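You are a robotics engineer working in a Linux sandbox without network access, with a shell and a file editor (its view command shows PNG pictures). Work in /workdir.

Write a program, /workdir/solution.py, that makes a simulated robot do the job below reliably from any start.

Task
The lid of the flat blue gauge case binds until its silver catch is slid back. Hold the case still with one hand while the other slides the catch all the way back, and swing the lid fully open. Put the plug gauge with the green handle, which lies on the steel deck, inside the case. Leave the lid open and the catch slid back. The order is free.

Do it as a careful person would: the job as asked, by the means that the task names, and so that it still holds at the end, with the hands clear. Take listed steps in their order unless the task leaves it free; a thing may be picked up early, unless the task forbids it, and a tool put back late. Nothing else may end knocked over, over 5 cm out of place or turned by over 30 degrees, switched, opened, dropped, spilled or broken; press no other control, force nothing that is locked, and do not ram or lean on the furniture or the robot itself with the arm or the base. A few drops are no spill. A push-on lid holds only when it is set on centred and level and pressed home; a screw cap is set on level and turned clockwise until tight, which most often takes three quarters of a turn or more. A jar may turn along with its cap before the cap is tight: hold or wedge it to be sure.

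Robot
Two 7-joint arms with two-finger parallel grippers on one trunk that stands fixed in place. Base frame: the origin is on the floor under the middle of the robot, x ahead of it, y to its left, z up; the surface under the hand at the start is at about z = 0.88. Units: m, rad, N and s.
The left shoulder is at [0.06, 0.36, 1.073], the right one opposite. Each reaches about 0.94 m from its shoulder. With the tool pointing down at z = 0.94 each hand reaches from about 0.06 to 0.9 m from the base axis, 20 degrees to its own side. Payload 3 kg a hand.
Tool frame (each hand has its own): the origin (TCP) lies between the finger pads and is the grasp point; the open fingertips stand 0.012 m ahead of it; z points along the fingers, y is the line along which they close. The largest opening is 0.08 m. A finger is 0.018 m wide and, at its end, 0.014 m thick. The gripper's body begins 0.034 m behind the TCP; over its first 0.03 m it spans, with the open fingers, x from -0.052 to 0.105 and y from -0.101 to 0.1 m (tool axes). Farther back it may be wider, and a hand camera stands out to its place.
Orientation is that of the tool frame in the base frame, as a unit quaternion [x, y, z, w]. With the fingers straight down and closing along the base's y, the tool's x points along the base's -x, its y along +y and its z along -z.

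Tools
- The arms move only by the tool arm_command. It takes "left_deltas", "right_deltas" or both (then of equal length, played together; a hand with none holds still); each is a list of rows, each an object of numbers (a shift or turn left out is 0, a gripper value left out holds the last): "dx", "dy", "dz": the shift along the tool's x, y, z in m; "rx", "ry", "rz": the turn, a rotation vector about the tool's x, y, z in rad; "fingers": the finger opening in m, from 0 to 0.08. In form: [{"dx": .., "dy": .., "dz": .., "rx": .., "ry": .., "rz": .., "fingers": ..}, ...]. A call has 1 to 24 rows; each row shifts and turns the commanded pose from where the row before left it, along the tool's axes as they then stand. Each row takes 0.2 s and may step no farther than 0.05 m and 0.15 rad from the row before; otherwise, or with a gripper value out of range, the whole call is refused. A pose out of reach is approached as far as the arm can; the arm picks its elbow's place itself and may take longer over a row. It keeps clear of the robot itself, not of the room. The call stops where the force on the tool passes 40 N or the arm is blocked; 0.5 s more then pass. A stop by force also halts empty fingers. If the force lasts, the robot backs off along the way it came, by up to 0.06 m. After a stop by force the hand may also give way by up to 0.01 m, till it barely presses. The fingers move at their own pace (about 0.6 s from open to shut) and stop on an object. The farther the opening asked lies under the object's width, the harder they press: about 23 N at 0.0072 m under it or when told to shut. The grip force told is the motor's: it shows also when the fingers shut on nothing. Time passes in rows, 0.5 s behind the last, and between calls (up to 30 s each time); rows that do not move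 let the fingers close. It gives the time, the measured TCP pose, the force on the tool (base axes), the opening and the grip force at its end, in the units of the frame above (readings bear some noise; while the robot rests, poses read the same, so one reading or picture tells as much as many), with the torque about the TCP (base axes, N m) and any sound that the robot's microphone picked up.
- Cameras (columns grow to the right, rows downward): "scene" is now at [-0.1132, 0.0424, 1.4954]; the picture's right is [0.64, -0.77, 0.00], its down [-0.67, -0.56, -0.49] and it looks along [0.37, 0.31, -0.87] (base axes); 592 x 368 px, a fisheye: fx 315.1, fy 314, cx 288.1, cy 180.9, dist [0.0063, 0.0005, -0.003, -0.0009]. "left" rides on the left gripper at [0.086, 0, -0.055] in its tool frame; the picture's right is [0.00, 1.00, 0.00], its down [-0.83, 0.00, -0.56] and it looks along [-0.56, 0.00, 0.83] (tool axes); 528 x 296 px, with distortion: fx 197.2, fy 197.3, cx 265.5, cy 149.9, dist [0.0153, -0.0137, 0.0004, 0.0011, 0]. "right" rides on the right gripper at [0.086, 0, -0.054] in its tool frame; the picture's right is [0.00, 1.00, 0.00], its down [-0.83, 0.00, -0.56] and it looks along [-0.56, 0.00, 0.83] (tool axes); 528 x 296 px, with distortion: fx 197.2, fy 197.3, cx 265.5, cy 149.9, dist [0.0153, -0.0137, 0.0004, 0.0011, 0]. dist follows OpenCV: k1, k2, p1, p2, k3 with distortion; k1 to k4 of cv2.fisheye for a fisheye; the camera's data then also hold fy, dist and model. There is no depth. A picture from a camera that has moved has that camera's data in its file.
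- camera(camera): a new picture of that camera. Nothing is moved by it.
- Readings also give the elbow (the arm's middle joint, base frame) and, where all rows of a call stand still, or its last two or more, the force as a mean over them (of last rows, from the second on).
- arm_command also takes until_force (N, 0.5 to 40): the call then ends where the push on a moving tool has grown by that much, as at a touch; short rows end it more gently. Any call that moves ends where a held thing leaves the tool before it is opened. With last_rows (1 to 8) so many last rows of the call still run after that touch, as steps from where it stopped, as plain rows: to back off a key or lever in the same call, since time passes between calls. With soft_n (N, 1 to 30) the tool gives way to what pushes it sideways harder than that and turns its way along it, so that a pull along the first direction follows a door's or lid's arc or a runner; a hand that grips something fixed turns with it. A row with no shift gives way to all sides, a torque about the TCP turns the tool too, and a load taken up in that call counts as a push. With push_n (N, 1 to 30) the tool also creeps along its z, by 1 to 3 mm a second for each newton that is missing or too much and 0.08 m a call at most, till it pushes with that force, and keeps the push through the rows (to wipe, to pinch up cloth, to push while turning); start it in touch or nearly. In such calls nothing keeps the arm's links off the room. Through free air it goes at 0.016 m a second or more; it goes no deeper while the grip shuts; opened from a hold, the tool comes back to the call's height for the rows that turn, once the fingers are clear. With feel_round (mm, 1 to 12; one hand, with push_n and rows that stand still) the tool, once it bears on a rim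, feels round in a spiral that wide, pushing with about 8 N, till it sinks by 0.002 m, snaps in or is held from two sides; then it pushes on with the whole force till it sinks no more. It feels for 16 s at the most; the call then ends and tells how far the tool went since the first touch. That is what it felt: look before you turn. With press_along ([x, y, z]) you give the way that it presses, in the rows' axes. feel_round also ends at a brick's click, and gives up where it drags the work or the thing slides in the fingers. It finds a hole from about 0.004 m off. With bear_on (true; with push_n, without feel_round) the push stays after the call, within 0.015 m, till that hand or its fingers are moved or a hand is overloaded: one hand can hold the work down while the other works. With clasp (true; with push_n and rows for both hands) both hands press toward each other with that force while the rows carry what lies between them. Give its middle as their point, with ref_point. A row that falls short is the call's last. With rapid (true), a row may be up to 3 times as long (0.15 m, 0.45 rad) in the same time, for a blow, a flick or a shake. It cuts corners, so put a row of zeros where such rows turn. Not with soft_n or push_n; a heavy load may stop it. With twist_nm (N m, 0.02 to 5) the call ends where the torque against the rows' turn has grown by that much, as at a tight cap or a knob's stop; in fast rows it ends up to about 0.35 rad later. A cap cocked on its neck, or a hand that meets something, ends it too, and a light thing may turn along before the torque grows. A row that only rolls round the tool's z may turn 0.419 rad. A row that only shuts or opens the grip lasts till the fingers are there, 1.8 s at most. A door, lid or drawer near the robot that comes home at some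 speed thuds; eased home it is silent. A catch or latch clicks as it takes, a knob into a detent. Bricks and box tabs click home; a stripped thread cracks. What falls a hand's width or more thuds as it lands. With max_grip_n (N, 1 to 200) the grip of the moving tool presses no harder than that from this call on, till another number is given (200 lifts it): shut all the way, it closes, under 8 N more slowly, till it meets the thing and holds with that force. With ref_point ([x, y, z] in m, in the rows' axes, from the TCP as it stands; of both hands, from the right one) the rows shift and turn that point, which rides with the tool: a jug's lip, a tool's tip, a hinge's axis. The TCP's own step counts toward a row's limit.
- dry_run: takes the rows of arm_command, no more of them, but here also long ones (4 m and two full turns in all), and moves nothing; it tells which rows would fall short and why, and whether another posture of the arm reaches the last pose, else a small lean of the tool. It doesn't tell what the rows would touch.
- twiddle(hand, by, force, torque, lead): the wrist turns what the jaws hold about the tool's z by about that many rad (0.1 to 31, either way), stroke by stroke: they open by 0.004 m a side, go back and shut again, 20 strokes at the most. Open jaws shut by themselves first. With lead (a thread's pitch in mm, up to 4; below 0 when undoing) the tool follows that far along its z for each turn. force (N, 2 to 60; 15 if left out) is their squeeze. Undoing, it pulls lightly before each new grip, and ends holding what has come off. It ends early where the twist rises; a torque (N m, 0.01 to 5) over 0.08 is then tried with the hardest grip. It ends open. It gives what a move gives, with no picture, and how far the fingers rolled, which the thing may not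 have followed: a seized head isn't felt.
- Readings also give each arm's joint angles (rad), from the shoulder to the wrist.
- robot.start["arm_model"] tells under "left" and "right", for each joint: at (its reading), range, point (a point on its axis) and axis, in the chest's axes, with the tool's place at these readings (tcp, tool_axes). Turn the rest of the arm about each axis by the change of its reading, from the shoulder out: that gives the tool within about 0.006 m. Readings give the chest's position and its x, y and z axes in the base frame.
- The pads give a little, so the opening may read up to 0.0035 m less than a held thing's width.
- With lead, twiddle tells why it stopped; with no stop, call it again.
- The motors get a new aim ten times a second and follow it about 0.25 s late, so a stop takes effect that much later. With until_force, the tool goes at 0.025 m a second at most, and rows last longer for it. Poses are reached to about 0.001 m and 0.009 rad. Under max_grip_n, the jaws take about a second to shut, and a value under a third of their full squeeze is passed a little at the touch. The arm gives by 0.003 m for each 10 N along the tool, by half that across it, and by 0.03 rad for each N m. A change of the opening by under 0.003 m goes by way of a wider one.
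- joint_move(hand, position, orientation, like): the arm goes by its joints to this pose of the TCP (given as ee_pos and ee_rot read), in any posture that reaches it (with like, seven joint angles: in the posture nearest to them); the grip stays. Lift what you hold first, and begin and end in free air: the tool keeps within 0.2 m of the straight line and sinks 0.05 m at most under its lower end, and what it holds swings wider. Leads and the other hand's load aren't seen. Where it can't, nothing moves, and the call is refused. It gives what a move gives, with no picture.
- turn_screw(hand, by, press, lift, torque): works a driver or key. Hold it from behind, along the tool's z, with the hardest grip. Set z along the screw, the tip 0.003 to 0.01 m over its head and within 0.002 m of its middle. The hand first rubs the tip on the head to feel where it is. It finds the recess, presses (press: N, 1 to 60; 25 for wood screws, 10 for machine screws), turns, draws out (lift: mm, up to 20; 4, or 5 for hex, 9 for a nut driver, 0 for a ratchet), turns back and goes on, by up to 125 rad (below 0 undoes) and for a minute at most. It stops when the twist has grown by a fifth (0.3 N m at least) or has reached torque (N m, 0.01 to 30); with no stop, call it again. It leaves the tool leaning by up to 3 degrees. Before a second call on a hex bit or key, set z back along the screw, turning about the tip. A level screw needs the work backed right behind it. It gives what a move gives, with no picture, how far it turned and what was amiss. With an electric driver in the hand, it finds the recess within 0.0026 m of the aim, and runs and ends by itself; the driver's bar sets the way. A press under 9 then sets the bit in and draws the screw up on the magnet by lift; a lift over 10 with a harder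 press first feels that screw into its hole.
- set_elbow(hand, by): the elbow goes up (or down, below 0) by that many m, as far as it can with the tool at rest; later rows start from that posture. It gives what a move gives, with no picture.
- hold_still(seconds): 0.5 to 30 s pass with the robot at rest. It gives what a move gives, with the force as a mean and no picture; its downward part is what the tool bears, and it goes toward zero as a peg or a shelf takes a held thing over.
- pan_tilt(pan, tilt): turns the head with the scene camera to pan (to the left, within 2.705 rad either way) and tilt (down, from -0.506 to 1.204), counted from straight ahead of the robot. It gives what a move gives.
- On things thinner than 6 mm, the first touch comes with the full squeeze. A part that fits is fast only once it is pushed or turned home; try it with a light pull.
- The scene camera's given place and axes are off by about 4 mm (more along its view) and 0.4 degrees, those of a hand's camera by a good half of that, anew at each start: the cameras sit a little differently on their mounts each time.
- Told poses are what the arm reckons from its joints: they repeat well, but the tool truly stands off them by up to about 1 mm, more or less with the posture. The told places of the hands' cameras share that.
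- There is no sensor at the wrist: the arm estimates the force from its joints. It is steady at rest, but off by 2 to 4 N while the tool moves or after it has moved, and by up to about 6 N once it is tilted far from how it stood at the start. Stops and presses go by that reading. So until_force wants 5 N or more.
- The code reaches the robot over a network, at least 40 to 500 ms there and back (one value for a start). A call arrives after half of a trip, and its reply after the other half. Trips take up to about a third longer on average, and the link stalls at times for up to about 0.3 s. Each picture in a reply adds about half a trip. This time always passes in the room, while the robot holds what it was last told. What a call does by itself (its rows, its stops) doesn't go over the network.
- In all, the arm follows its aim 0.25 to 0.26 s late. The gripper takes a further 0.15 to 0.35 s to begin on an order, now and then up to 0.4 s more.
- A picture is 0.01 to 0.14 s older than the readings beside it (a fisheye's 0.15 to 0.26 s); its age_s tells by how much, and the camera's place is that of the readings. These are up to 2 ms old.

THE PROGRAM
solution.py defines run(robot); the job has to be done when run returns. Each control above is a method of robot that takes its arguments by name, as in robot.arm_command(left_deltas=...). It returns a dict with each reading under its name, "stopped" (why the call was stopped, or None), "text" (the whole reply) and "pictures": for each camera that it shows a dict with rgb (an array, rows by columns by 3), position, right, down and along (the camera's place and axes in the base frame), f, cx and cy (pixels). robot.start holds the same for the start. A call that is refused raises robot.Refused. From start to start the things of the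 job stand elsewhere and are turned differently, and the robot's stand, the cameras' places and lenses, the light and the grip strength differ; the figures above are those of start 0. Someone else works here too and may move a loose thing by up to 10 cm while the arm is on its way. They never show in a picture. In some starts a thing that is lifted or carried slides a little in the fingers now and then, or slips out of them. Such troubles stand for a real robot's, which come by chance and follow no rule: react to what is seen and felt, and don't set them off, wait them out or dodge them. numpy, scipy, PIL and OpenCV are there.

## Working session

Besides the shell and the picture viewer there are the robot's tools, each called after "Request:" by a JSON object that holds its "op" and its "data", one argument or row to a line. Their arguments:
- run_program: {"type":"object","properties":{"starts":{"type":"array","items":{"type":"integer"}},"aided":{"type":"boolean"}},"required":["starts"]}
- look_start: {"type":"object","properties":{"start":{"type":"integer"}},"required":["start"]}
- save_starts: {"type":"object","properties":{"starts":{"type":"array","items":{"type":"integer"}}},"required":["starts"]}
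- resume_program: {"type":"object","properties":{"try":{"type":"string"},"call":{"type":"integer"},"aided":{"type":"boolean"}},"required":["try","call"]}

Start 0 reads:
time_s: 0.0
left_ee_pos: [0.442, 0.4257, 1.1489]
left_ee_rot: [0.0, 1.0, 0.0, 0.0]
left_force: [0.0, 0.0, 0.0]
left_moment: [0.0, 0.0, 0.0]
left_gripper_width: 0.0801
left_grasp_force: 0.2
left_joint angles: [-0.134, -0.541, -0.03, 2.402, -0.016, 1.283, -0.155]
left_elbow: [-0.0309, 0.3499, 1.386]
right_ee_pos: [0.554, -0.0176, 1.1576]
right_ee_rot: [0.0, 1.0, 0.0, 0.0]
right_force: [0.0, 0.0, 0.0]
right_moment: [0.0, 0.0, 0.0]
right_gripper_width: 0.0801
right_grasp_force: 0.0
right_joint angles: [0.527, 0.124, 0.084, 1.689, -0.01, 1.328, 0.614]
right_elbow: [0.1609, -0.2929, 1.3761]
chest position: [-0.0001, 0.0001, 1.0731]
chest axes: [[1.0, -0.0004, 0.0], [0.0004, 1.0, 0.0], [0.0, 0.0, 1.0]]
head pan, tilt: [0.696, 1.063]
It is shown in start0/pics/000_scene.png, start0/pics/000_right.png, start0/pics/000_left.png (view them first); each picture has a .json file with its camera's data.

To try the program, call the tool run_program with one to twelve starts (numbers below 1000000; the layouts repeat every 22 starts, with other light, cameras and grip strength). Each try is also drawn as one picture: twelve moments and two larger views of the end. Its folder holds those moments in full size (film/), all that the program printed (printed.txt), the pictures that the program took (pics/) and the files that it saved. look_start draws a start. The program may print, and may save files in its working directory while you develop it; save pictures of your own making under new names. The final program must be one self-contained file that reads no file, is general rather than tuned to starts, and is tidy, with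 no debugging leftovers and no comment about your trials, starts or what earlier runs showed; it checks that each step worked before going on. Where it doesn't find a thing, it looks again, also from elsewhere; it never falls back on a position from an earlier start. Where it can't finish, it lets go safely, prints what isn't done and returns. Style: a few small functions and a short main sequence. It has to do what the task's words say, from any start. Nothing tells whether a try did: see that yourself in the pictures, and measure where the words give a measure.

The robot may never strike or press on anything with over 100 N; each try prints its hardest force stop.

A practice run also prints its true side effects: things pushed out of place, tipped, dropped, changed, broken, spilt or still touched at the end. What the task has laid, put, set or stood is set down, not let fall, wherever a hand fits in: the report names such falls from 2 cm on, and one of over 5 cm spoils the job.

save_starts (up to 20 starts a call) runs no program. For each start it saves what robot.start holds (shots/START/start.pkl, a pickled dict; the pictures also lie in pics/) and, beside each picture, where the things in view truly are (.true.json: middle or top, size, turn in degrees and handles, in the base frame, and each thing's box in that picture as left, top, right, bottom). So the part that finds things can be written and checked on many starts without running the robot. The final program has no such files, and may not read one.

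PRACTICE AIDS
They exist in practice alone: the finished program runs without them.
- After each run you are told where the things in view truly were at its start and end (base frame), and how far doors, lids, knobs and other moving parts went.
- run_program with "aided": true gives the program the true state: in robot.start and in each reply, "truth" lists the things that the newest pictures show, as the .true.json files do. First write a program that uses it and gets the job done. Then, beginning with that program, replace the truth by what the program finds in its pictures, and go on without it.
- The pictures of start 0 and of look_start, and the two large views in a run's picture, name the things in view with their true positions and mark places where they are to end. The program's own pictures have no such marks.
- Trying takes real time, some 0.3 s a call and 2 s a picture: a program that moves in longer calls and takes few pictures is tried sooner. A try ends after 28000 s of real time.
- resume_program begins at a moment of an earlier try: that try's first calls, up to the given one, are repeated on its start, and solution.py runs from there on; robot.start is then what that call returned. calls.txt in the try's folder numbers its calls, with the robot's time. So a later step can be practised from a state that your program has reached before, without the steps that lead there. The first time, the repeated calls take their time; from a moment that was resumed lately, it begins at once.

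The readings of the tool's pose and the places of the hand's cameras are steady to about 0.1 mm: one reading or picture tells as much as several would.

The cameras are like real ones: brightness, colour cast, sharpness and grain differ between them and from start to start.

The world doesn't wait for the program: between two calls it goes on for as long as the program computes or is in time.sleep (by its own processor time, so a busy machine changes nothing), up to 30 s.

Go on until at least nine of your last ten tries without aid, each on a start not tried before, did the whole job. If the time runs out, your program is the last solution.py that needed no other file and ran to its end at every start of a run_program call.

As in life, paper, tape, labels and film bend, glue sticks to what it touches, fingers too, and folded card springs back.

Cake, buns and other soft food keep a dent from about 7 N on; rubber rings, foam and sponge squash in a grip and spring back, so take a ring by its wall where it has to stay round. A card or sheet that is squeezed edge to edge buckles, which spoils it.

```bash
cd /workdir; ls -laR . | head -50; cat start0/pics/*.json
```

```text
.:
total 16
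drwxr-xr-x  4 agent agent 4096 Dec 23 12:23 .
drwxr-xr-x 22 root  root  4096 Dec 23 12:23 ..
drwxr-xr-x  2 agent agent 4096 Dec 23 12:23 pics
drwxr-xr-x  3 agent agent 4096 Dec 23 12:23 start0

./pics:
total 8
drwxr-xr-x 2 agent agent 4096 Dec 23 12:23 .
drwxr-xr-x 4 agent agent 4096 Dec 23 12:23 ..

./start0:
total 12
drwxr-xr-x 3 agent agent 4096 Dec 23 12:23 .
drwxr-xr-x 4 agent agent 4096 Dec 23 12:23 ..
drwxr-xr-x 2 agent agent 4096 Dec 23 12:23 pics

./start0/pics:
total 808
drwxr-xr-x 2 agent agent   4096 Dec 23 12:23 .
drwxr-xr-x 3 agent agent   4096 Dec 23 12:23 ..
-rw-r--r-- 1 agent agent    270 Jan  1  1970 000_left.json
-rw-r--r-- 1 agent agent 240595 Jan  1  1970 000_left.png
-rw-r--r-- 1 agent agent    273 Jan  1  1970 000_right.json
-rw-r--r-- 1 agent agent 204670 Jan  1  1970 000_right.png
-rw-r--r-- 1 agent agent    275 Jan  1  1970 000_scene.json
-rw-r--r-- 1 agent agent 359919 Jan  1  1970 000_scene.png
{"position": [0.3563, 0.4263, 1.2048], "right": [0.0007, 1.0, -0.0], "down": [0.827, -0.0005, 0.5623], "along": [0.5623, -0.0004, -0.827], "f": 197.2, "cx": 265.5, "cy": 149.9, "fy": 197.3, "dist": [0.0153, -0.0137, 0.0004, 0.0011, 0], "model": "radial", "age_s": 0.038}{"position": [0.4689, -0.0189, 1.2121], "right": [0.0008, 1.0, 0.0002], "down": [0.8264, -0.0007, 0.563], "along": [0.563, -0.0002, -0.8264], "f": 197.2, "cx": 265.5, "cy": 149.9, "fy": 197.3, "dist": [0.0153, -0.0137, 0.0004, 0.0011, 0], "model": "radial", "age_s": 0.028}{"position": [-0.1132, 0.0424, 1.4954], "right": [0.6408, -0.7677, 0.0], "down": [-0.6711, -0.5601, -0.4857], "along": [0.3729, 0.3112, -0.8741], "f": 315.1, "cx": 288.1, "cy": 180.9, "fy": 314.0, "dist": [0.0063, 0.0005, -0.003, -0.0009], "model": "fisheye", "age_s": 0.191}
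```

View /workdir/start0/pics/000_scene.png

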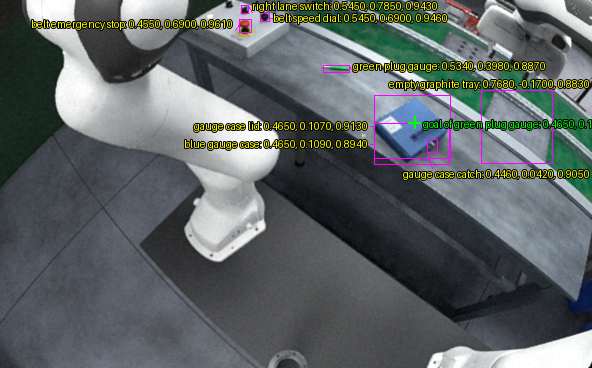

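View /workdir/start0/pics/000_right.png

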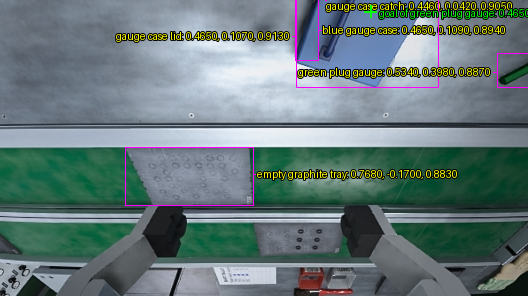

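View /workdir/start0/pics/000_left.png

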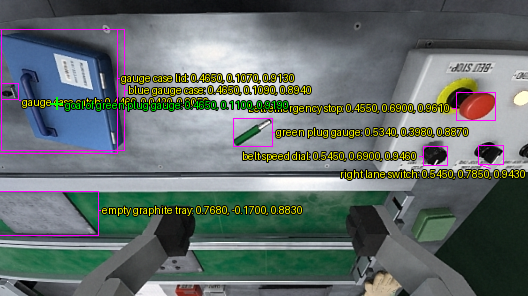

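Request:
{"op": "save_starts", "data": {
  "starts": [0,1,2,3,4,5,6,7,8,9,10,11,12,13,14,15,16,17,18,19]
}}

```text
shots/0: start.pkl, pics/000_scene.true.json, pics/000_right.true.json, pics/000_left.true.json
shots/1: start.pkl, pics/000_scene.true.json, pics/000_right.true.json, pics/000_left.true.json
shots/2: start.pkl, pics/000_scene.true.json, pics/000_right.true.json, pics/000_left.true.json
shots/3: start.pkl, pics/000_scene.true.json, pics/000_right.true.json, pics/000_left.true.json
shots/4: start.pkl, pics/000_scene.true.json, pics/000_right.true.json, pics/000_left.true.json
shots/5: start.pkl, pics/000_scene.true.json, pics/000_right.true.json, pics/000_left.true.json
shots/6: start.pkl, pics/000_scene.true.json, pics/000_right.true.json, pics/000_left.true.json
shots/7: start.pkl, pics/000_scene.true.json, pics/000_right.true.json, pics/000_left.true.json
shots/8: start.pkl, pics/000_scene.true.json, pics/000_right.true.json, pics/000_left.true.json
shots/9: start.pkl, pics/000_scene.true.json, pics/000_right.true.json, pics/000_left.true.json
shots/10: start.pkl, pics/000_scene.true.json, pics/000_right.true.json, pics/000_left.true.json
shots/11: start.pkl, pics/000_scene.true.json, pics/000_right.true.json, pics/000_left.true.json
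shots/12: start.pkl, pics/000_scene.true.json, pics/000_right.true.json, pics/000_left.true.json
shots/13: start.pkl, pics/000_scene.true.json, pics/000_right.true.json, pics/000_left.true.json
shots/14: start.pkl, pics/000_scene.true.json, pics/000_right.true.json, pics/000_left.true.json
shots/15: start.pkl, pics/000_scene.true.json, pics/000_right.true.json, pics/000_left.true.json
shots/16: start.pkl, pics/000_scene.true.json, pics/000_right.true.json, pics/000_left.true.json
shots/17: start.pkl, pics/000_scene.true.json, pics/000_right.true.json, pics/000_left.true.json
shots/18: start.pkl, pics/000_scene.true.json, pics/000_right.true.json, pics/000_left.true.json
shots/19: start.pkl, pics/000_scene.true.json, pics/000_right.true.json, pics/000_left.true.json
```

```bash
cd /workdir; nproc; free -g; python3 -c "import cv2,scipy,numpy,sys;print(cv2.__version__,scipy.__version__,numpy.__version__,sys.version)"; pip list 2>/dev/null | head -50
```

```text
2
               total        used        free      shared  buff/cache   available
Mem:               3           0           3           0           0           3
Swap:              0           0           0
4.12.0 1.16.1 2.3.5 3.13.15 (main, Aug  5 2026, 12:25:43) [GCC 15.3.0]
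```

Request:
{"op": "save_starts", "data": {
  "starts": [20,21,22,23,24,25,26,27,28,29,30,31,32,33,34,35,36,37,38,39]
}}

```text
shots/20: start.pkl, pics/000_scene.true.json, pics/000_right.true.json, pics/000_left.true.json
shots/21: start.pkl, pics/000_scene.true.json, pics/000_right.true.json, pics/000_left.true.json
shots/22: start.pkl, pics/000_scene.true.json, pics/000_right.true.json, pics/000_left.true.json
shots/23: start.pkl, pics/000_scene.true.json, pics/000_right.true.json, pics/000_left.true.json
shots/24: start.pkl, pics/000_scene.true.json, pics/000_right.true.json, pics/000_left.true.json
shots/25: start.pkl, pics/000_scene.true.json, pics/000_right.true.json, pics/000_left.true.json
shots/26: start.pkl, pics/000_scene.true.json, pics/000_right.true.json, pics/000_left.true.json
shots/27: start.pkl, pics/000_scene.true.json, pics/000_right.true.json, pics/000_left.true.json
shots/28: start.pkl, pics/000_scene.true.json, pics/000_right.true.json, pics/000_left.true.json
shots/29: start.pkl, pics/000_scene.true.json, pics/000_right.true.json, pics/000_left.true.json
shots/30: start.pkl, pics/000_scene.true.json, pics/000_right.true.json, pics/000_left.true.json
shots/31: start.pkl, pics/000_scene.true.json, pics/000_right.true.json, pics/000_left.true.json
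shots/32: start.pkl, pics/000_scene.true.json, pics/000_right.true.json, pics/000_left.true.json
shots/33: start.pkl, pics/000_scene.true.json, pics/000_right.true.json, pics/000_left.true.json
shots/34: start.pkl, pics/000_scene.true.json, pics/000_right.true.json, pics/000_left.true.json
shots/35: start.pkl, pics/000_scene.true.json, pics/000_right.true.json, pics/000_left.true.json
shots/36: start.pkl, pics/000_scene.true.json, pics/000_right.true.json, pics/000_left.true.json
shots/37: start.pkl, pics/000_scene.true.json, pics/000_right.true.json, pics/000_left.true.json
shots/38: start.pkl, pics/000_scene.true.json, pics/000_right.true.json, pics/000_left.true.json
shots/39: start.pkl, pics/000_scene.true.json, pics/000_right.true.json, pics/000_left.true.json
```

```bash
cd /workdir; ls shots/0 shots/0/pics; cat shots/0/pics/*.true.json; python3 -c "
import pickle
d=pickle.load(open('shots/0/start.pkl','rb'))
for k,v in d.items():
    if k=='pictures':
        for c,p in v.items(): print(c,{a:(b if a!='rgb' else b.shape) for a,b in p.items()})
    else: print(k,repr(v))
"
```

```text
shots/0:
pics
start.pkl

shots/0/pics:
000_left.json
000_left.png
000_left.true.json
000_right.json
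000_right.png
000_right.true.json
000_scene.json
000_scene.png
000_scene.true.json
{"time_s": 0.0, "things": [{"name": "blue gauge case", "centre": [0.465, 0.109, 0.894], "size": [0.13, 0.164, 0.028], "yaw": -106.0, "tilt": 0, "foot_top_z": [0.88, 0.908], "box": [1, 29, 124, 150]}, {"name": "gauge case catch", "centre": [0.446, 0.042, 0.905], "handles": [[0.446, 0.042, 0.923]], "moves": "slides", "axis": [-0.96, 0.27, 0.0], "now": 0.0, "shut_open": [0.0, 0.022], "box": [1, 83, 18, 99]}, {"name": "gauge case lid", "centre": [0.465, 0.107, 0.913], "handles": [[0.468, 0.078, 0.928]], "moves": "turns", "axis": [-0.96, 0.27, 0.0], "pivot": [0.482, 0.171, 0.908], "now": -0.0, "shut_open": [0.0, 105.0], "box": [-6, 29, 117, 153]}, {"name": "green plug gauge", "centre": [0.534, 0.398, 0.887], "size": [0.013, 0.08, 0.015], "yaw": 35.0, "tilt": 0, "foot_top_z": [0.88, 0.895], "box": [233, 118, 272, 146]}, {"name": "belt emergency stop", "centre": [0.455, 0.69, 0.961], "handles": [[0.455, 0.69, 0.967]], "moves": "slides", "axis": [0.0, 0.0, -1.0], "now": 0.0, "shut_open": [0.0, 0.008], "box": [456, 92, 495, 120]}, {"name": "belt speed dial", "centre": [0.545, 0.69, 0.946], "handles": [[0.545, 0.69, 0.949]], "moves": "turns", "axis": [0.0, 0.0, -1.0], "pivot": [0.545, 0.69, 0.93], "now": 0.0, "shut_open": [-90.0, 90.0], "box": [423, 146, 447, 165]}, {"name": "empty graphite tray", "centre": [0.768, -0.17, 0.883], "size": [0.17, 0.245, 0.006], "yaw": -180.0, "tilt": 0, "foot_top_z": [0.88, 0.886], "box": [-13, 191, 98, 235]}, {"name": "right lane switch", "centre": [0.545, 0.785, 0.943], "handles": [[0.545, 0.785, 0.948]], "moves": "turns", "axis": [0.0, 0.0, -1.0], "pivot": [0.545, 0.785, 0.93], "now": 0.0, "shut_open": [-45.0, 45.0], "box": [478, 145, 503, 164]}]}{"time_s": 0.0, "things":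 [{"name": "blue gauge case", "centre": [0.465, 0.109, 0.894], "size": [0.13, 0.164, 0.028], "yaw": -106.0, "tilt": 0, "foot_top_z": [0.88, 0.908], "box": [295, -2, 318, 60]}, {"name": "gauge case catch", "centre": [0.446, 0.042, 0.905], "handles": [[0.446, 0.042, 0.923]], "moves": "slides", "axis": [-0.96, 0.27, 0.0], "now": 0.0, "shut_open": [0.0, 0.022], "box": [305, -13, 322, -1]}, {"name": "gauge case lid", "centre": [0.465, 0.107, 0.913], "handles": [[0.468, 0.078, 0.928]], "moves": "turns", "axis": [-0.96, 0.27, 0.0], "pivot": [0.482, 0.171, 0.908], "now": -0.0, "shut_open": [0.0, 105.0], "box": [296, -13, 438, 87]}, {"name": "green plug gauge", "centre": [0.534, 0.398, 0.887], "size": [0.013, 0.08, 0.015], "yaw": 35.0, "tilt": 0, "foot_top_z": [0.88, 0.895], "box": [497, 53, 546, 87]}, {"name": "belt emergency stop", "centre": [0.455, 0.69, 0.961], "handles": [[0.455, 0.69, 0.967]], "moves": "slides", "axis": [0.0, 0.0, -1.0], "now": 0.0, "shut_open": [0.0, 0.008]}, {"name": "belt speed dial", "centre": [0.545, 0.69, 0.946], "handles": [[0.545, 0.69, 0.949]], "moves": "turns", "axis": [0.0, 0.0, -1.0], "pivot": [0.545, 0.69, 0.93], "now": 0.0, "shut_open": [-90.0, 90.0]}, {"name": "empty graphite tray", "centre": [0.768, -0.17, 0.883], "size": [0.17, 0.245, 0.006], "yaw": -180.0, "tilt": 0, "foot_top_z": [0.88, 0.886], "box": [125, 147, 253, 205]}, {"name": "right lane switch", "centre": [0.545, 0.785, 0.943], "handles": [[0.545, 0.785, 0.948]], "moves": "turns", "axis": [0.0, 0.0, -1.0], "pivot": [0.545, 0.785, 0.93], "now": 0.0, "shut_open": [-45.0, 45.0]}]}{"time_s": 0.0, "things": [{"name": "blue gauge case", "centre": [0.465, 0.109, 0.894], "size": [0.13, 0.164, 0.028], "yaw": -106.0, "tilt": 0, "foot_top_z": [0.88, 0.908], "box": [374, 123, 449, 164]}, {"name":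 "gauge case catch", "centre": [0.446, 0.042, 0.905], "handles": [[0.446, 0.042, 0.923]], "moves": "slides", "axis": [-0.96, 0.27, 0.0], "now": 0.0, "shut_open": [0.0, 0.022], "box": [427, 139, 437, 152]}, {"name": "gauge case lid", "centre": [0.465, 0.107, 0.913], "handles": [[0.468, 0.078, 0.928]], "moves": "turns", "axis": [-0.96, 0.27, 0.0], "pivot": [0.482, 0.171, 0.908], "now": -0.0, "shut_open": [0.0, 105.0], "box": [374, 95, 450, 158]}, {"name": "green plug gauge", "centre": [0.534, 0.398, 0.887], "size": [0.013, 0.08, 0.015], "yaw": 35.0, "tilt": 0, "foot_top_z": [0.88, 0.895], "box": [323, 65, 349, 72]}, {"name": "belt emergency stop", "centre": [0.455, 0.69, 0.961], "handles": [[0.455, 0.69, 0.967]], "moves": "slides", "axis": [0.0, 0.0, -1.0], "now": 0.0, "shut_open": [0.0, 0.008], "box": [239, 19, 251, 32]}, {"name": "belt speed dial", "centre": [0.545, 0.69, 0.946], "handles": [[0.545, 0.69, 0.949]], "moves": "turns", "axis": [0.0, 0.0, -1.0], "pivot": [0.545, 0.69, 0.93], "now": 0.0, "shut_open": [-90.0, 90.0], "box": [260, 12, 269, 21]}, {"name": "empty graphite tray", "centre": [0.768, -0.17, 0.883], "size": [0.17, 0.245, 0.006], "yaw": -180.0, "tilt": 0, "foot_top_z": [0.88, 0.886], "box": [481, 90, 552, 163]}, {"name": "right lane switch", "centre": [0.545, 0.785, 0.943], "handles": [[0.545, 0.785, 0.948]], "moves": "turns", "axis": [0.0, 0.0, -1.0], "pivot": [0.545, 0.785, 0.93], "now": 0.0, "shut_open": [-45.0, 45.0], "box": [241, 5, 248, 13]}]}stopped None
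text 'time_s: 0.0\nleft_ee_pos: [0.442, 0.4257, 1.1489]\nleft_ee_rot: [0.0, 1.0, 0.0, 0.0]\nleft_force: [0.0, 0.0, 0.0]\nleft_moment: [0.0, 0.0, 0.0]\nleft_gripper_width: 0.0801\nleft_grasp_force: 0.2\nleft_joint angles: [-0.134, -0.541, -0.03, 2.402, -0.016, 1.283, -0.155]\nleft_elbow: [-0.0309, 0.3499, 1.386]\nright_ee_pos: [0.554, -0.0176, 1.1576]\nright_ee_rot: [0.0, 1.0, 0.0, 0.0]\nright_force: [0.0, 0.0, 0.0]\nright_moment: [0.0, 0.0, 0.0]\nright_gripper_width: 0.0801\nright_grasp_force: 0.0\nright_joint angles: [0.527, 0.124, 0.084, 1.689, -0.01, 1.328, 0.614]\nright_elbow: [0.1609, -0.2929, 1.3761]\nchest position: [-0.0001, 0.0001, 1.0731]\nchest axes: [[1.0, -0.0004, 0.0], [0.0004, 1.0, 0.0], [0.0, 0.0, 1.0]]\nhead pan, tilt: [0.696, 1.063]'
time_s 0.0
left_ee_pos [0.442, 0.4257, 1.1489]
left_ee_rot [0.0, 1.0, 0.0, 0.0]
left_force [0.0, 0.0, 0.0]
left_moment [0.0, 0.0, 0.0]
left_gripper_width 0.0801
left_grasp_force 0.2
left_joint angles [-0.134, -0.541, -0.03, 2.402, -0.016, 1.283, -0.155]
left_elbow [-0.0309, 0.3499, 1.386]
right_ee_pos [0.554, -0.0176, 1.1576]
right_ee_rot [0.0, 1.0, 0.0, 0.0]
right_force [0.0, 0.0, 0.0]
right_moment [0.0, 0.0, 0.0]
right_gripper_width 0.0801
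right_grasp_force 0.0
right_joint angles [0.527, 0.124, 0.084, 1.689, -0.01, 1.328, 0.614]
right_elbow [0.1609, -0.2929, 1.3761]
chest position [-0.0001, 0.0001, 1.0731]
chest axes [[1.0, -0.0004, 0.0], [0.0004, 1.0, 0.0], [0.0, 0.0, 1.0]]
head pan, tilt [0.696, 1.063]
scene {'position': array([-0.1132,  0.0424,  1.4954]), 'right': array([ 0.6408, -0.7677,  0.    ]), 'down': array([-0.6711, -0.5601, -0.4857]), 'along': array([ 0.3729,  0.3112, -0.8741]), 'f': 315.1, 'cx': 288.1, 'cy': 180.9, 'fy': 314.0, 'dist': array([ 0.0063,  0.0005, -0.003 , -0.0009]), 'model': 'fisheye', 'age_s': 0.191, 'rgb': (368, 592, 3)}
right {'position': array([ 0.4689, -0.0189,  1.2121]), 'right': array([8.e-04, 1.e+00, 2.e-04]), 'down': array([ 8.264e-01, -7.000e-04,  5.630e-01]), 'along': array([ 5.630e-01, -2.000e-04, -8.264e-01]), 'f': 197.2, 'cx': 265.5, 'cy': 149.9, 'fy': 197.3, 'dist': array([ 0.0153, -0.0137,  0.0004,  0.0011,  0.    ]), 'model': 'radial', 'age_s': 0.028, 'rgb': (296, 528, 3)}
left {'position': array([0.3563, 0.4263, 1.2048]), 'right': array([ 7.e-04,  1.e+00, -0.e+00]), 'down': array([ 8.270e-01, -5.000e-04,  5.623e-01]), 'along': array([ 5.623e-01, -4.000e-04, -8.270e-01]), 'f': 197.2, 'cx': 265.5, 'cy': 149.9, 'fy': 197.3, 'dist': array([ 0.0153, -0.0137,  0.0004,  0.0011,  0.    ]), 'model': 'radial', 'age_s': 0.038, 'rgb': (296, 528, 3)}
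arm_model {'left': {'at': [-0.13422, -0.54123, -0.03037, 2.4007, -0.01606, 1.28247, -0.15533], 'range': [[-2.86234, 2.86234], [-1.72788, 1.72788], [-2.86234, 2.86234], [0.10472, 3.03687], [-2.86234, 2.86234], [-0.57596, 3.12414], [-3.64774, 2.07694]], 'point': [[0.06, 0.36, 0.0], [0.06, 0.36, 0.0], [-0.1013, 0.3382, 0.2708], [-0.0316, 0.3502, 0.3133], [0.355, 0.4122, 0.283], [0.355, 0.4122, 0.283], [0.4419, 0.4258, 0.1759]], 'axis': [[0.0, 0.0, -1.0], [-0.1338, 0.991, 0.0], [0.5106, 0.0689, -0.8571], [-0.1595, 0.9871, -0.0156], [-0.947, -0.1485, 0.2849], [-0.155, 0.9879, -0.0003], [0.0005, 0.0004, 1.0]], 'slides': [False, False, False, False, False, False, False], 'tcp': [0.4418, 0.4257, 0.0759], 'tool_axes': [[-1.0, -0.0002, 0.0005], [-0.0002, 1.0, -0.0004], [-0.0005, -0.0004, -1.0]]}, 'right': {'at': [0.52761, 0.12357, 0.08395, 1.6893, -0.01065, 1.32907, 0.61366], 'range': [[-2.86234, 2.86234], [-1.72788, 1.72788], [-2.86234, 2.86234], [0.10472, 3.03687], [-2.86234, 2.86234], [-0.57596, 3.12414], [-3.64774, 2.07694]], 'point': [[0.06, -0.36, 0.0], [0.06, -0.36, 0.0], [0.0936, -0.3404, 0.3136], [0.1606, -0.2933, 0.3035], [0.4821, -0.068, 0.2917], [0.4821, -0.068, 0.2917], [0.5541, -0.0173, 0.1847]], 'axis': [[0.0, 0.0, 1.0], [-0.5035, 0.864, 0.0], [0.1065, 0.062, 0.9924], [-0.5736, 0.819, 0.0103], [0.7939, 0.559, -0.2393], [-0.5758, 0.8176, 0.0], [0.0001, 0.0001, -1.0]], 'slides': [False, False, False, False, False, False, False], 'tcp': [0.5541, -0.0173, 0.0847], 'tool_axes': [[-1.0, 0.0001, -0.0001], [0.0001, 1.0, 0.0001], [0.0001, 0.0001, -1.0]]}}
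```

```bash
cd /workdir; cat > tab.py <<'E'
import json,pickle,glob,numpy as np
for s in range(40):
    T={}
    for c in ['scene','left','right']:
        for t in json.load(open(f'shots/{s}/pics/000_{c}.true.json'))['things']:
            T.setdefault(t['name'],t)
    d=pickle.load(open(f'shots/{s}/start.pkl','rb'))
    c=T.get('blue gauge case');k=T.get('gauge case catch');l=T.get('gauge case lid');g=T.get('green plug gauge')
    print(s,'case',c['centre'],c['size'],c['yaw'],'catch',k['centre'],k['axis'],k['shut_open'],'| lid',l['pivot'],l['handles'],l['axis'],l['shut_open'],'| g',g['centre'],g['size'],g['yaw'])
    print('     ',d['left_ee_pos'],d['right_ee_pos'],d['head pan, tilt'],[ (n,T[n]['centre']) for n in T if 'gauge case' not in n and 'green' not in n and n not in ('belt speed dial','right lane switch')])
E
python3 tab.py
```

```text
0 case [0.465, 0.109, 0.894] [0.13, 0.164, 0.028] -106.0 catch [0.446, 0.042, 0.905] [-0.96, 0.27, 0.0] [0.0, 0.022] | lid [0.482, 0.171, 0.908] [[0.468, 0.078, 0.928]] [-0.96, 0.27, 0.0] [0.0, 105.0] | g [0.534, 0.398, 0.887] [0.013, 0.08, 0.015] 35.0
      [0.442, 0.4257, 1.1489] [0.554, -0.0176, 1.1576] [0.696, 1.063] [('belt emergency stop', [0.455, 0.69, 0.961]), ('empty graphite tray', [0.768, -0.17, 0.883])]
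1 case [0.522, -0.135, 0.894] [0.13, 0.164, 0.028] 8.0 catch [0.591, -0.126, 0.905] [0.13, -0.99, 0.0] [0.0, 0.022] | lid [0.458, -0.144, 0.908] [[0.549, -0.119, 0.928]] [0.13, -0.99, 0.0] [0.0, 105.0] | g [0.619, 0.474, 0.887] [0.013, 0.08, 0.015] -171.0
      [0.4693, 0.1234, 1.2236] [0.5178, -0.2599, 1.135] [0.291, 0.763] [('empty graphite tray', [0.768, -0.12, 0.883])]
2 case [0.495, -0.184, 0.894] [0.13, 0.164, 0.028] -165.0 catch [0.427, -0.202, 0.905] [-0.25, 0.97, 0.0] [0.0, 0.022] | lid [0.558, -0.168, 0.908] [[0.47, -0.203, 0.928]] [-0.25, 0.97, 0.0] [0.0, 105.0] | g [0.609, 0.236, 0.887] [0.013, 0.08, 0.015] 11.0
      [0.5168, 0.0286, 1.2269] [0.45, -0.3601, 1.1431] [0.021, 0.583] []
3 case [0.46, -0.063, 0.894] [0.13, 0.164, 0.028] 101.0 catch [0.447, 0.006, 0.905] [0.98, 0.18, 0.0] [0.0, 0.022] | lid [0.472, -0.127, 0.908] [[0.443, -0.037, 0.928]] [0.98, 0.18, 0.0] [0.0, 105.0] | g [0.484, 0.082, 0.887] [0.013, 0.08, 0.015] 125.0
      [0.5871, 0.1668, 1.1789] [0.5811, -0.2708, 1.1946] [-0.297, 1.201] [('empty graphite tray', [0.718, -0.22, 0.883]), ('pressed iron ring', [0.91, 0.08, 0.888])]
4 case [0.547, -0.09, 0.894] [0.13, 0.164, 0.028] 143.0 catch [0.491, -0.048, 0.905] [0.6, 0.8, 0.0] [0.0, 0.022] | lid [0.599, -0.128, 0.908] [[0.517, -0.082, 0.928]] [0.6, 0.8, 0.0] [0.0, 105.0] | g [0.62, 0.336, 0.887] [0.013, 0.08, 0.015] -2.0
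      [0.5937, 0.2633, 1.1506] [0.4626, -0.2453, 1.1899] [0.323, 0.545] [('belt emergency stop', [0.505, 0.64, 0.961])]
5 case [0.488, -0.029, 0.894] [0.13, 0.164, 0.028] 113.0 catch [0.46, 0.035, 0.905] [0.92, 0.39, 0.0] [0.0, 0.022] | lid [0.513, -0.089, 0.908] [[0.465, -0.007, 0.928]] [0.92, 0.39, 0.0] [0.0, 105.0] | g [0.543, 0.563, 0.887] [0.013, 0.08, 0.015] 19.0
      [0.5464, 0.2521, 1.193] [0.6126, -0.2193, 1.1536] [0.03, 0.88] [('empty graphite tray', [0.818, -0.17, 0.883])]
6 case [0.543, -0.186, 0.894] [0.13, 0.164, 0.028] 121.0 catch [0.508, -0.126, 0.905] [0.86, 0.51, 0.0] [0.0, 0.022] | lid [0.577, -0.242, 0.908] [[0.518, -0.167, 0.928]] [0.86, 0.51, 0.0] [0.0, 105.0] | g [0.534, 0.1, 0.887] [0.013, 0.08, 0.015] -69.0
      [0.591, 0.0918, 1.1881] [0.4795, -0.4061, 1.191] [-0.101, 0.667] [('empty graphite tray', [0.818, -0.12, 0.883])]
7 case [0.595, -0.098, 0.894] [0.13, 0.164, 0.028] -179.0 catch [0.525, -0.099, 0.905] [-0.02, 1.0, 0.0] [0.0, 0.022] | lid [0.66, -0.097, 0.908] [[0.566, -0.111, 0.928]] [-0.02, 1.0, 0.0] [0.0, 105.0] | g [0.633, 0.187, 0.887] [0.013, 0.08, 0.015] 151.0
      [0.5348, 0.1829, 1.1752] [0.471, -0.3212, 1.2079] [-0.208, 0.951] []
8 case [0.433, 0.2, 0.894] [0.13, 0.164, 0.028] -129.0 catch [0.389, 0.146, 0.905] [-0.78, 0.63, 0.0] [0.0, 0.022] | lid [0.474, 0.251, 0.908] [[0.424, 0.17, 0.928]] [-0.78, 0.63, 0.0] [0.0, 105.0] | g [0.608, 0.166, 0.887] [0.013, 0.08, 0.015] 145.0
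      [0.5026, 0.4662, 1.1372] [0.5884, -0.0506, 1.1364] [0.133, 1.061] [('empty graphite tray', [0.768, -0.12, 0.883]), ('belt emergency stop', [0.455, 0.74, 0.961])]
9 case [0.46, -0.189, 0.894] [0.13, 0.164, 0.028] 114.0 catch [0.431, -0.125, 0.905] [0.91, 0.4, 0.0] [0.0, 0.022] | lid [0.486, -0.249, 0.908] [[0.437, -0.167, 0.928]] [0.91, 0.4, 0.0] [0.0, 105.0] | g [0.424, 0.15, 0.887] [0.013, 0.08, 0.015] 166.0
      [0.3346, 0.0281, 1.1772] [0.4853, -0.442, 1.1741] [0.101, 0.445] []
10 case [0.475, -0.029, 0.894] [0.13, 0.164, 0.028] 35.0 catch [0.532, 0.012, 0.905] [0.58, -0.82, 0.0] [0.0, 0.022] | lid [0.422, -0.066, 0.908] [[0.492, -0.002, 0.928]] [0.58, -0.82, 0.0] [0.0, 105.0] | g [0.517, 0.187, 0.887] [0.013, 0.08, 0.015] 77.0
      [0.5657, 0.2823, 1.1499] [0.6042, -0.2061, 1.2046] [-0.182, 0.885] [('empty graphite tray', [0.718, -0.12, 0.883]), ('pressed iron ring', [0.91, 0.18, 0.888])]
11 case [0.518, -0.03, 0.894] [0.13, 0.164, 0.028] 108.0 catch [0.496, 0.036, 0.905] [0.95, 0.31, 0.0] [0.0, 0.022] | lid [0.538, -0.092, 0.908] [[0.497, -0.006, 0.928]] [0.95, 0.31, 0.0] [0.0, 105.0] | g [0.47, 0.226, 0.887] [0.013, 0.08, 0.015] -13.0
      [0.4933, 0.2642, 1.1498] [0.504, -0.1944, 1.1374] [0.079, 1.021] [('empty graphite tray', [0.818, -0.12, 0.883])]
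12 case [0.436, -0.38, 0.894] [0.13, 0.164, 0.028] 135.0 catch [0.387, -0.331, 0.905] [0.71, 0.71, 0.0] [0.0, 0.022] | lid [0.482, -0.426, 0.908] [[0.407, -0.368, 0.928]] [0.71, 0.71, 0.0] [0.0, 105.0] | g [0.39, -0.002, 0.887] [0.013, 0.08, 0.015] -77.0
      [0.3344, -0.0306, 1.1608] [0.281, -0.4367, 1.1828] [-0.532, 1.0] []
13 case [0.461, -0.099, 0.894] [0.13, 0.164, 0.028] -2.0 catch [0.531, -0.101, 0.905] [-0.03, -1.0, 0.0] [0.0, 0.022] | lid [0.396, -0.097, 0.908] [[0.49, -0.088, 0.928]] [-0.03, -1.0, 0.0] [0.0, 105.0] | g [0.528, 0.17, 0.887] [0.013, 0.08, 0.015] 168.0
      [0.5995, 0.1078, 1.1871] [0.4442, -0.2951, 1.1579] [0.066, 0.948] []
14 case [0.446, -0.189, 0.894] [0.13, 0.164, 0.028] 84.0 catch [0.453, -0.12, 0.905] [0.99, -0.1, 0.0] [0.0, 0.022] | lid [0.439, -0.254, 0.908] [[0.437, -0.159, 0.928]] [0.99, -0.1, 0.0] [0.0, 105.0] | g [0.472, 0.279, 0.887] [0.013, 0.08, 0.015] -165.0
      [0.5239, 0.0513, 1.1842] [0.4927, -0.3249, 1.2055] [-0.161, 0.564] [('empty graphite tray', [0.718, -0.22, 0.883])]
15 case [0.515, -0.317, 0.894] [0.13, 0.164, 0.028] -154.0 catch [0.452, -0.348, 0.905] [-0.43, 0.9, 0.0] [0.0, 0.022] | lid [0.574, -0.289, 0.908] [[0.494, -0.341, 0.928]] [-0.43, 0.9, 0.0] [0.0, 105.0] | g [0.5, 0.216, 0.887] [0.013, 0.08, 0.015] -62.0
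      [0.5668, 0.0016, 1.203] [0.415, -0.4307, 1.1836] [-0.405, 1.058] [('empty graphite tray', [0.768, -0.22, 0.883])]
16 case [0.479, -0.051, 0.894] [0.13, 0.164, 0.028] 23.0 catch [0.543, -0.023, 0.905] [0.39, -0.92, 0.0] [0.0, 0.022] | lid [0.419, -0.076, 0.908] [[0.501, -0.028, 0.928]] [0.39, -0.92, 0.0] [0.0, 105.0] | g [0.537, 0.216, 0.887] [0.013, 0.08, 0.015] 172.0
      [0.5588, 0.2209, 1.2078] [0.5226, -0.2519, 1.1895] [-0.314, 0.89] [('empty graphite tray', [0.718, -0.12, 0.883])]
17 case [0.455, -0.123, 0.894] [0.13, 0.164, 0.028] -158.0 catch [0.39, -0.149, 0.905] [-0.37, 0.93, 0.0] [0.0, 0.022] | lid [0.516, -0.1, 0.908] [[0.432, -0.145, 0.928]] [-0.37, 0.93, 0.0] [0.0, 105.0] | g [0.49, 0.192, 0.887] [0.013, 0.08, 0.015] 44.0
      [0.5301, 0.1476, 1.1748] [0.5242, -0.4007, 1.1511] [0.209, 1.201] [('empty graphite tray', [0.768, -0.22, 0.883])]
18 case [0.451, -0.104, 0.894] [0.13, 0.164, 0.028] 83.0 catch [0.46, -0.035, 0.905] [0.99, -0.13, 0.0] [0.0, 0.022] | lid [0.443, -0.168, 0.908] [[0.443, -0.074, 0.928]] [0.99, -0.13, 0.0] [0.0, 105.0] | g [0.49, 0.044, 0.887] [0.013, 0.08, 0.015] 54.0
      [0.3324, 0.0494, 1.1418] [0.558, -0.3399, 1.2] [-0.143, 0.974] [('empty graphite tray', [0.718, -0.17, 0.883])]
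19 case [0.415, -0.223, 0.894] [0.13, 0.164, 0.028] -4.0 catch [0.485, -0.229, 0.905] [-0.08, -1.0, 0.0] [0.0, 0.022] | lid [0.35, -0.218, 0.908] [[0.445, -0.214, 0.928]] [-0.08, -1.0, 0.0] [0.0, 105.0] | g [0.417, 0.256, 0.887] [0.013, 0.08, 0.015] 9.0
      [0.4851, -0.0188, 1.1493] [0.4059, -0.4643, 1.1882] [0.07, 0.977] [('empty graphite tray', [0.768, -0.22, 0.883])]
20 case [0.444, -0.129, 0.894] [0.13, 0.164, 0.028] 178.0 catch [0.374, -0.126, 0.905] [0.04, 1.0, 0.0] [0.0, 0.022] | lid [0.509, -0.132, 0.908] [[0.414, -0.14, 0.928]] [0.04, 1.0, 0.0] [0.0, 105.0] | g [0.47, 0.136, 0.887] [0.013, 0.08, 0.015] -138.0
      [0.4684, 0.1262, 1.2304] [0.446, -0.35, 1.1817] [0.246, 1.173] [('empty graphite tray', [0.718, -0.22, 0.883])]
21 case [0.535, -0.328, 0.894] [0.13, 0.164, 0.028] 82.0 catch [0.544, -0.259, 0.905] [0.99, -0.13, 0.0] [0.0, 0.022] | lid [0.526, -0.392, 0.908] [[0.527, -0.298, 0.928]] [0.99, -0.13, 0.0] [0.0, 105.0] | g [0.478, 0.025, 0.887] [0.013, 0.08, 0.015] -170.0
      [0.5596, -0.0137, 1.2371] [0.3589, -0.4779, 1.2364] [0.136, 0.401] [('empty graphite tray', [0.768, -0.17, 0.883])]
22 case [0.465, 0.109, 0.894] [0.13, 0.164, 0.028] -106.0 catch [0.446, 0.042, 0.905] [-0.96, 0.27, 0.0] [0.0, 0.022] | lid [0.482, 0.171, 0.908] [[0.468, 0.078, 0.928]] [-0.96, 0.27, 0.0] [0.0, 105.0] | g [0.534, 0.398, 0.887] [0.013, 0.08, 0.015] 35.0
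      [0.5069, 0.3691, 1.2216] [0.5876, -0.1228, 1.2307] [-0.138, 0.93] [('empty graphite tray', [0.768, -0.17, 0.883]), ('belt emergency stop', [0.455, 0.69, 0.961])]
23 case [0.522, -0.135, 0.894] [0.13, 0.164, 0.028] 8.0 catch [0.591, -0.126, 0.905] [0.13, -0.99, 0.0] [0.0, 0.022] | lid [0.458, -0.144, 0.908] [[0.549, -0.119, 0.928]] [0.13, -0.99, 0.0] [0.0, 105.0] | g [0.619, 0.474, 0.887] [0.013, 0.08, 0.015] -171.0
      [0.5686, 0.1385, 1.1637] [0.545, -0.2495, 1.2205] [0.323, 0.48] [('empty graphite tray', [0.768, -0.12, 0.883])]
24 case [0.495, -0.184, 0.894] [0.13, 0.164, 0.028] -165.0 catch [0.427, -0.202, 0.905] [-0.25, 0.97, 0.0] [0.0, 0.022] | lid [0.558, -0.168, 0.908] [[0.47, -0.203, 0.928]] [-0.25, 0.97, 0.0] [0.0, 105.0] | g [0.609, 0.236, 0.887] [0.013, 0.08, 0.015] 11.0
      [0.5235, 0.0716, 1.1899] [0.3897, -0.3396, 1.1847] [-0.469, 0.866] []
25 case [0.46, -0.063, 0.894] [0.13, 0.164, 0.028] 101.0 catch [0.447, 0.005, 0.905] [0.98, 0.18, 0.0] [0.0, 0.022] | lid [0.472, -0.127, 0.908] [[0.443, -0.037, 0.928]] [0.98, 0.18, 0.0] [0.0, 105.0] | g [0.484, 0.082, 0.887] [0.013, 0.08, 0.015] 125.0
      [0.5864, 0.1686, 1.1885] [0.4668, -0.2187, 1.2005] [-0.489, 0.791] [('empty graphite tray', [0.718, -0.22, 0.883])]
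26 case [0.547, -0.089, 0.894] [0.13, 0.164, 0.028] 144.0 catch [0.491, -0.048, 0.905] [0.59, 0.8, 0.0] [0.0, 0.022] | lid [0.599, -0.128, 0.908] [[0.517, -0.082, 0.928]] [0.59, 0.8, 0.0] [0.0, 105.0] | g [0.62, 0.336, 0.887] [0.013, 0.08, 0.015] -2.0
      [0.6488, 0.191, 1.1852] [0.4653, -0.2628, 1.1675] [-0.176, 1.082] []
27 case [0.488, -0.029, 0.894] [0.13, 0.164, 0.028] 113.0 catch [0.46, 0.035, 0.905] [0.92, 0.39, 0.0] [0.0, 0.022] | lid [0.513, -0.089, 0.908] [[0.465, -0.007, 0.928]] [0.92, 0.39, 0.0] [0.0, 105.0] | g [0.543, 0.563, 0.887] [0.013, 0.08, 0.015] 19.0
      [0.4791, 0.2044, 1.1944] [0.5365, -0.2156, 1.1533] [0.635, 0.71] [('empty graphite tray', [0.818, -0.17, 0.883])]
28 case [0.543, -0.186, 0.894] [0.13, 0.164, 0.028] 121.0 catch [0.508, -0.126, 0.905] [0.86, 0.51, 0.0] [0.0, 0.022] | lid [0.577, -0.242, 0.908] [[0.518, -0.167, 0.928]] [0.86, 0.51, 0.0] [0.0, 105.0] | g [0.534, 0.1, 0.887] [0.013, 0.08, 0.015] -69.0
      [0.5786, 0.1264, 1.2113] [0.5532, -0.4142, 1.2213] [0.272, 0.784] []
29 case [0.595, -0.098, 0.894] [0.13, 0.164, 0.028] -179.0 catch [0.525, -0.099, 0.905] [-0.02, 1.0, 0.0] [0.0, 0.022] | lid [0.66, -0.097, 0.908] [[0.566, -0.111, 0.928]] [-0.02, 1.0, 0.0] [0.0, 105.0] | g [0.633, 0.187, 0.887] [0.013, 0.08, 0.015] 151.0
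      [0.5018, 0.1591, 1.1827] [0.4634, -0.2565, 1.2155] [-0.258, 0.904] []
30 case [0.433, 0.2, 0.894] [0.13, 0.164, 0.028] -129.0 catch [0.389, 0.146, 0.905] [-0.78, 0.63, 0.0] [0.0, 0.022] | lid [0.474, 0.251, 0.908] [[0.424, 0.17, 0.928]] [-0.78, 0.63, 0.0] [0.0, 105.0] | g [0.608, 0.166, 0.887] [0.013, 0.08, 0.015] 145.0
      [0.3548, 0.4082, 1.2194] [0.4852, -0.0024, 1.1573] [0.595, 0.634] [('empty graphite tray', [0.768, -0.12, 0.883]), ('belt emergency stop', [0.455, 0.74, 0.961])]
31 case [0.46, -0.189, 0.894] [0.13, 0.164, 0.028] 114.0 catch [0.431, -0.125, 0.905] [0.91, 0.4, 0.0] [0.0, 0.022] | lid [0.486, -0.249, 0.908] [[0.437, -0.167, 0.928]] [0.91, 0.4, 0.0] [0.0, 105.0] | g [0.424, 0.15, 0.887] [0.013, 0.08, 0.015] 166.0
      [0.564, 0.0696, 1.2204] [0.3952, -0.4013, 1.2109] [0.037, 0.438] []
32 case [0.475, -0.029, 0.894] [0.13, 0.164, 0.028] 35.0 catch [0.532, 0.012, 0.905] [0.58, -0.82, 0.0] [0.0, 0.022] | lid [0.422, -0.066, 0.908] [[0.492, -0.002, 0.928]] [0.58, -0.82, 0.0] [0.0, 105.0] | g [0.517, 0.187, 0.887] [0.013, 0.08, 0.015] 77.0
      [0.5983, 0.3125, 1.2004] [0.5203, -0.2435, 1.1556] [0.058, 0.571] [('empty graphite tray', [0.718, -0.12, 0.883])]
33 case [0.518, -0.03, 0.894] [0.13, 0.164, 0.028] 108.0 catch [0.496, 0.036, 0.905] [0.95, 0.31, 0.0] [0.0, 0.022] | lid [0.538, -0.092, 0.908] [[0.497, -0.006, 0.928]] [0.95, 0.31, 0.0] [0.0, 105.0] | g [0.47, 0.226, 0.887] [0.013, 0.08, 0.015] -13.0
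      [0.5314, 0.2727, 1.1675] [0.5247, -0.1584, 1.2234] [0.314, 0.487] []
34 case [0.436, -0.38, 0.894] [0.13, 0.164, 0.028] 135.0 catch [0.387, -0.331, 0.905] [0.71, 0.71, 0.0] [0.0, 0.022] | lid [0.482, -0.426, 0.908] [[0.407, -0.368, 0.928]] [0.71, 0.71, 0.0] [0.0, 105.0] | g [0.39, -0.002, 0.887] [0.013, 0.08, 0.015] -77.0
      [0.5783, -0.0357, 1.1452] [0.3738, -0.4671, 1.1704] [-0.721, 1.093] [('empty graphite tray', [0.768, -0.17, 0.883])]
35 case [0.461, -0.099, 0.894] [0.13, 0.164, 0.028] -2.0 catch [0.531, -0.101, 0.905] [-0.03, -1.0, 0.0] [0.0, 0.022] | lid [0.396, -0.097, 0.908] [[0.49, -0.088, 0.928]] [-0.03, -1.0, 0.0] [0.0, 105.0] | g [0.528, 0.17, 0.887] [0.013, 0.08, 0.015] 168.0
      [0.5101, 0.1554, 1.1704] [0.4949, -0.2783, 1.2022] [0.349, 0.981] []
36 case [0.446, -0.189, 0.894] [0.13, 0.164, 0.028] 84.0 catch [0.453, -0.12, 0.905] [0.99, -0.1, 0.0] [0.0, 0.022] | lid [0.439, -0.254, 0.908] [[0.437, -0.159, 0.928]] [0.99, -0.1, 0.0] [0.0, 105.0] | g [0.472, 0.279, 0.887] [0.013, 0.08, 0.015] -165.0
      [0.3337, 0.0383, 1.1701] [0.571, -0.3891, 1.1582] [-0.157, 0.99] [('empty graphite tray', [0.718, -0.22, 0.883])]
37 case [0.515, -0.318, 0.894] [0.13, 0.164, 0.028] -154.0 catch [0.452, -0.348, 0.905] [-0.43, 0.9, 0.0] [0.0, 0.022] | lid [0.574, -0.29, 0.908] [[0.494, -0.341, 0.928]] [-0.43, 0.9, 0.0] [0.0, 105.0] | g [0.5, 0.216, 0.887] [0.013, 0.08, 0.015] -62.0
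      [0.4824, -0.0512, 1.1872] [0.3674, -0.3803, 1.213] [-0.466, 0.738] []
38 case [0.479, -0.051, 0.894] [0.13, 0.164, 0.028] 23.0 catch [0.543, -0.023, 0.905] [0.39, -0.92, 0.0] [0.0, 0.022] | lid [0.419, -0.076, 0.908] [[0.501, -0.028, 0.928]] [0.39, -0.92, 0.0] [0.0, 105.0] | g [0.537, 0.216, 0.887] [0.013, 0.08, 0.015] 172.0
      [0.5345, 0.223, 1.1649] [0.6338, -0.2627, 1.1647] [0.028, 0.897] [('empty graphite tray', [0.718, -0.12, 0.883])]
39 case [0.455, -0.124, 0.894] [0.13, 0.164, 0.028] -159.0 catch [0.39, -0.149, 0.905] [-0.37, 0.93, 0.0] [0.0, 0.022] | lid [0.516, -0.1, 0.908] [[0.432, -0.145, 0.928]] [-0.37, 0.93, 0.0] [0.0, 105.0] | g [0.49, 0.192, 0.887] [0.013, 0.08, 0.015] 44.0
      [0.5527, 0.138, 1.18] [0.4853, -0.3454, 1.143] [0.346, 1.056] [('empty graphite tray', [0.768, -0.22, 0.883])]
```

```bash
cd /workdir; cat > mont.py <<'E'
import pickle,numpy as np,cv2,sys
def mont(starts,cam,out,cols=3):
    ims=[]
    for s in starts:
        d=pickle.load(open(f'shots/{s}/start.pkl','rb'))
        im=d['pictures'][cam]['rgb'][:,:,::-1].copy()
        cv2.putText(im,str(s),(5,20),0,0.7,(0,255,255),2)
        ims.append(im)
    while len(ims)%cols: ims.append(np.zeros_like(ims[0]))
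    cv2.imwrite(out,np.vstack([np.hstack(ims[i:i+cols]) for i in range(0,len(ims),cols)]))
mont(range(12),'scene','pics/m_scene.png')
mont(range(12),'left','pics/m_left.png')
mont(range(12),'right','pics/m_right.png')
E
python3 mont.py
```

```text
(no output)
```

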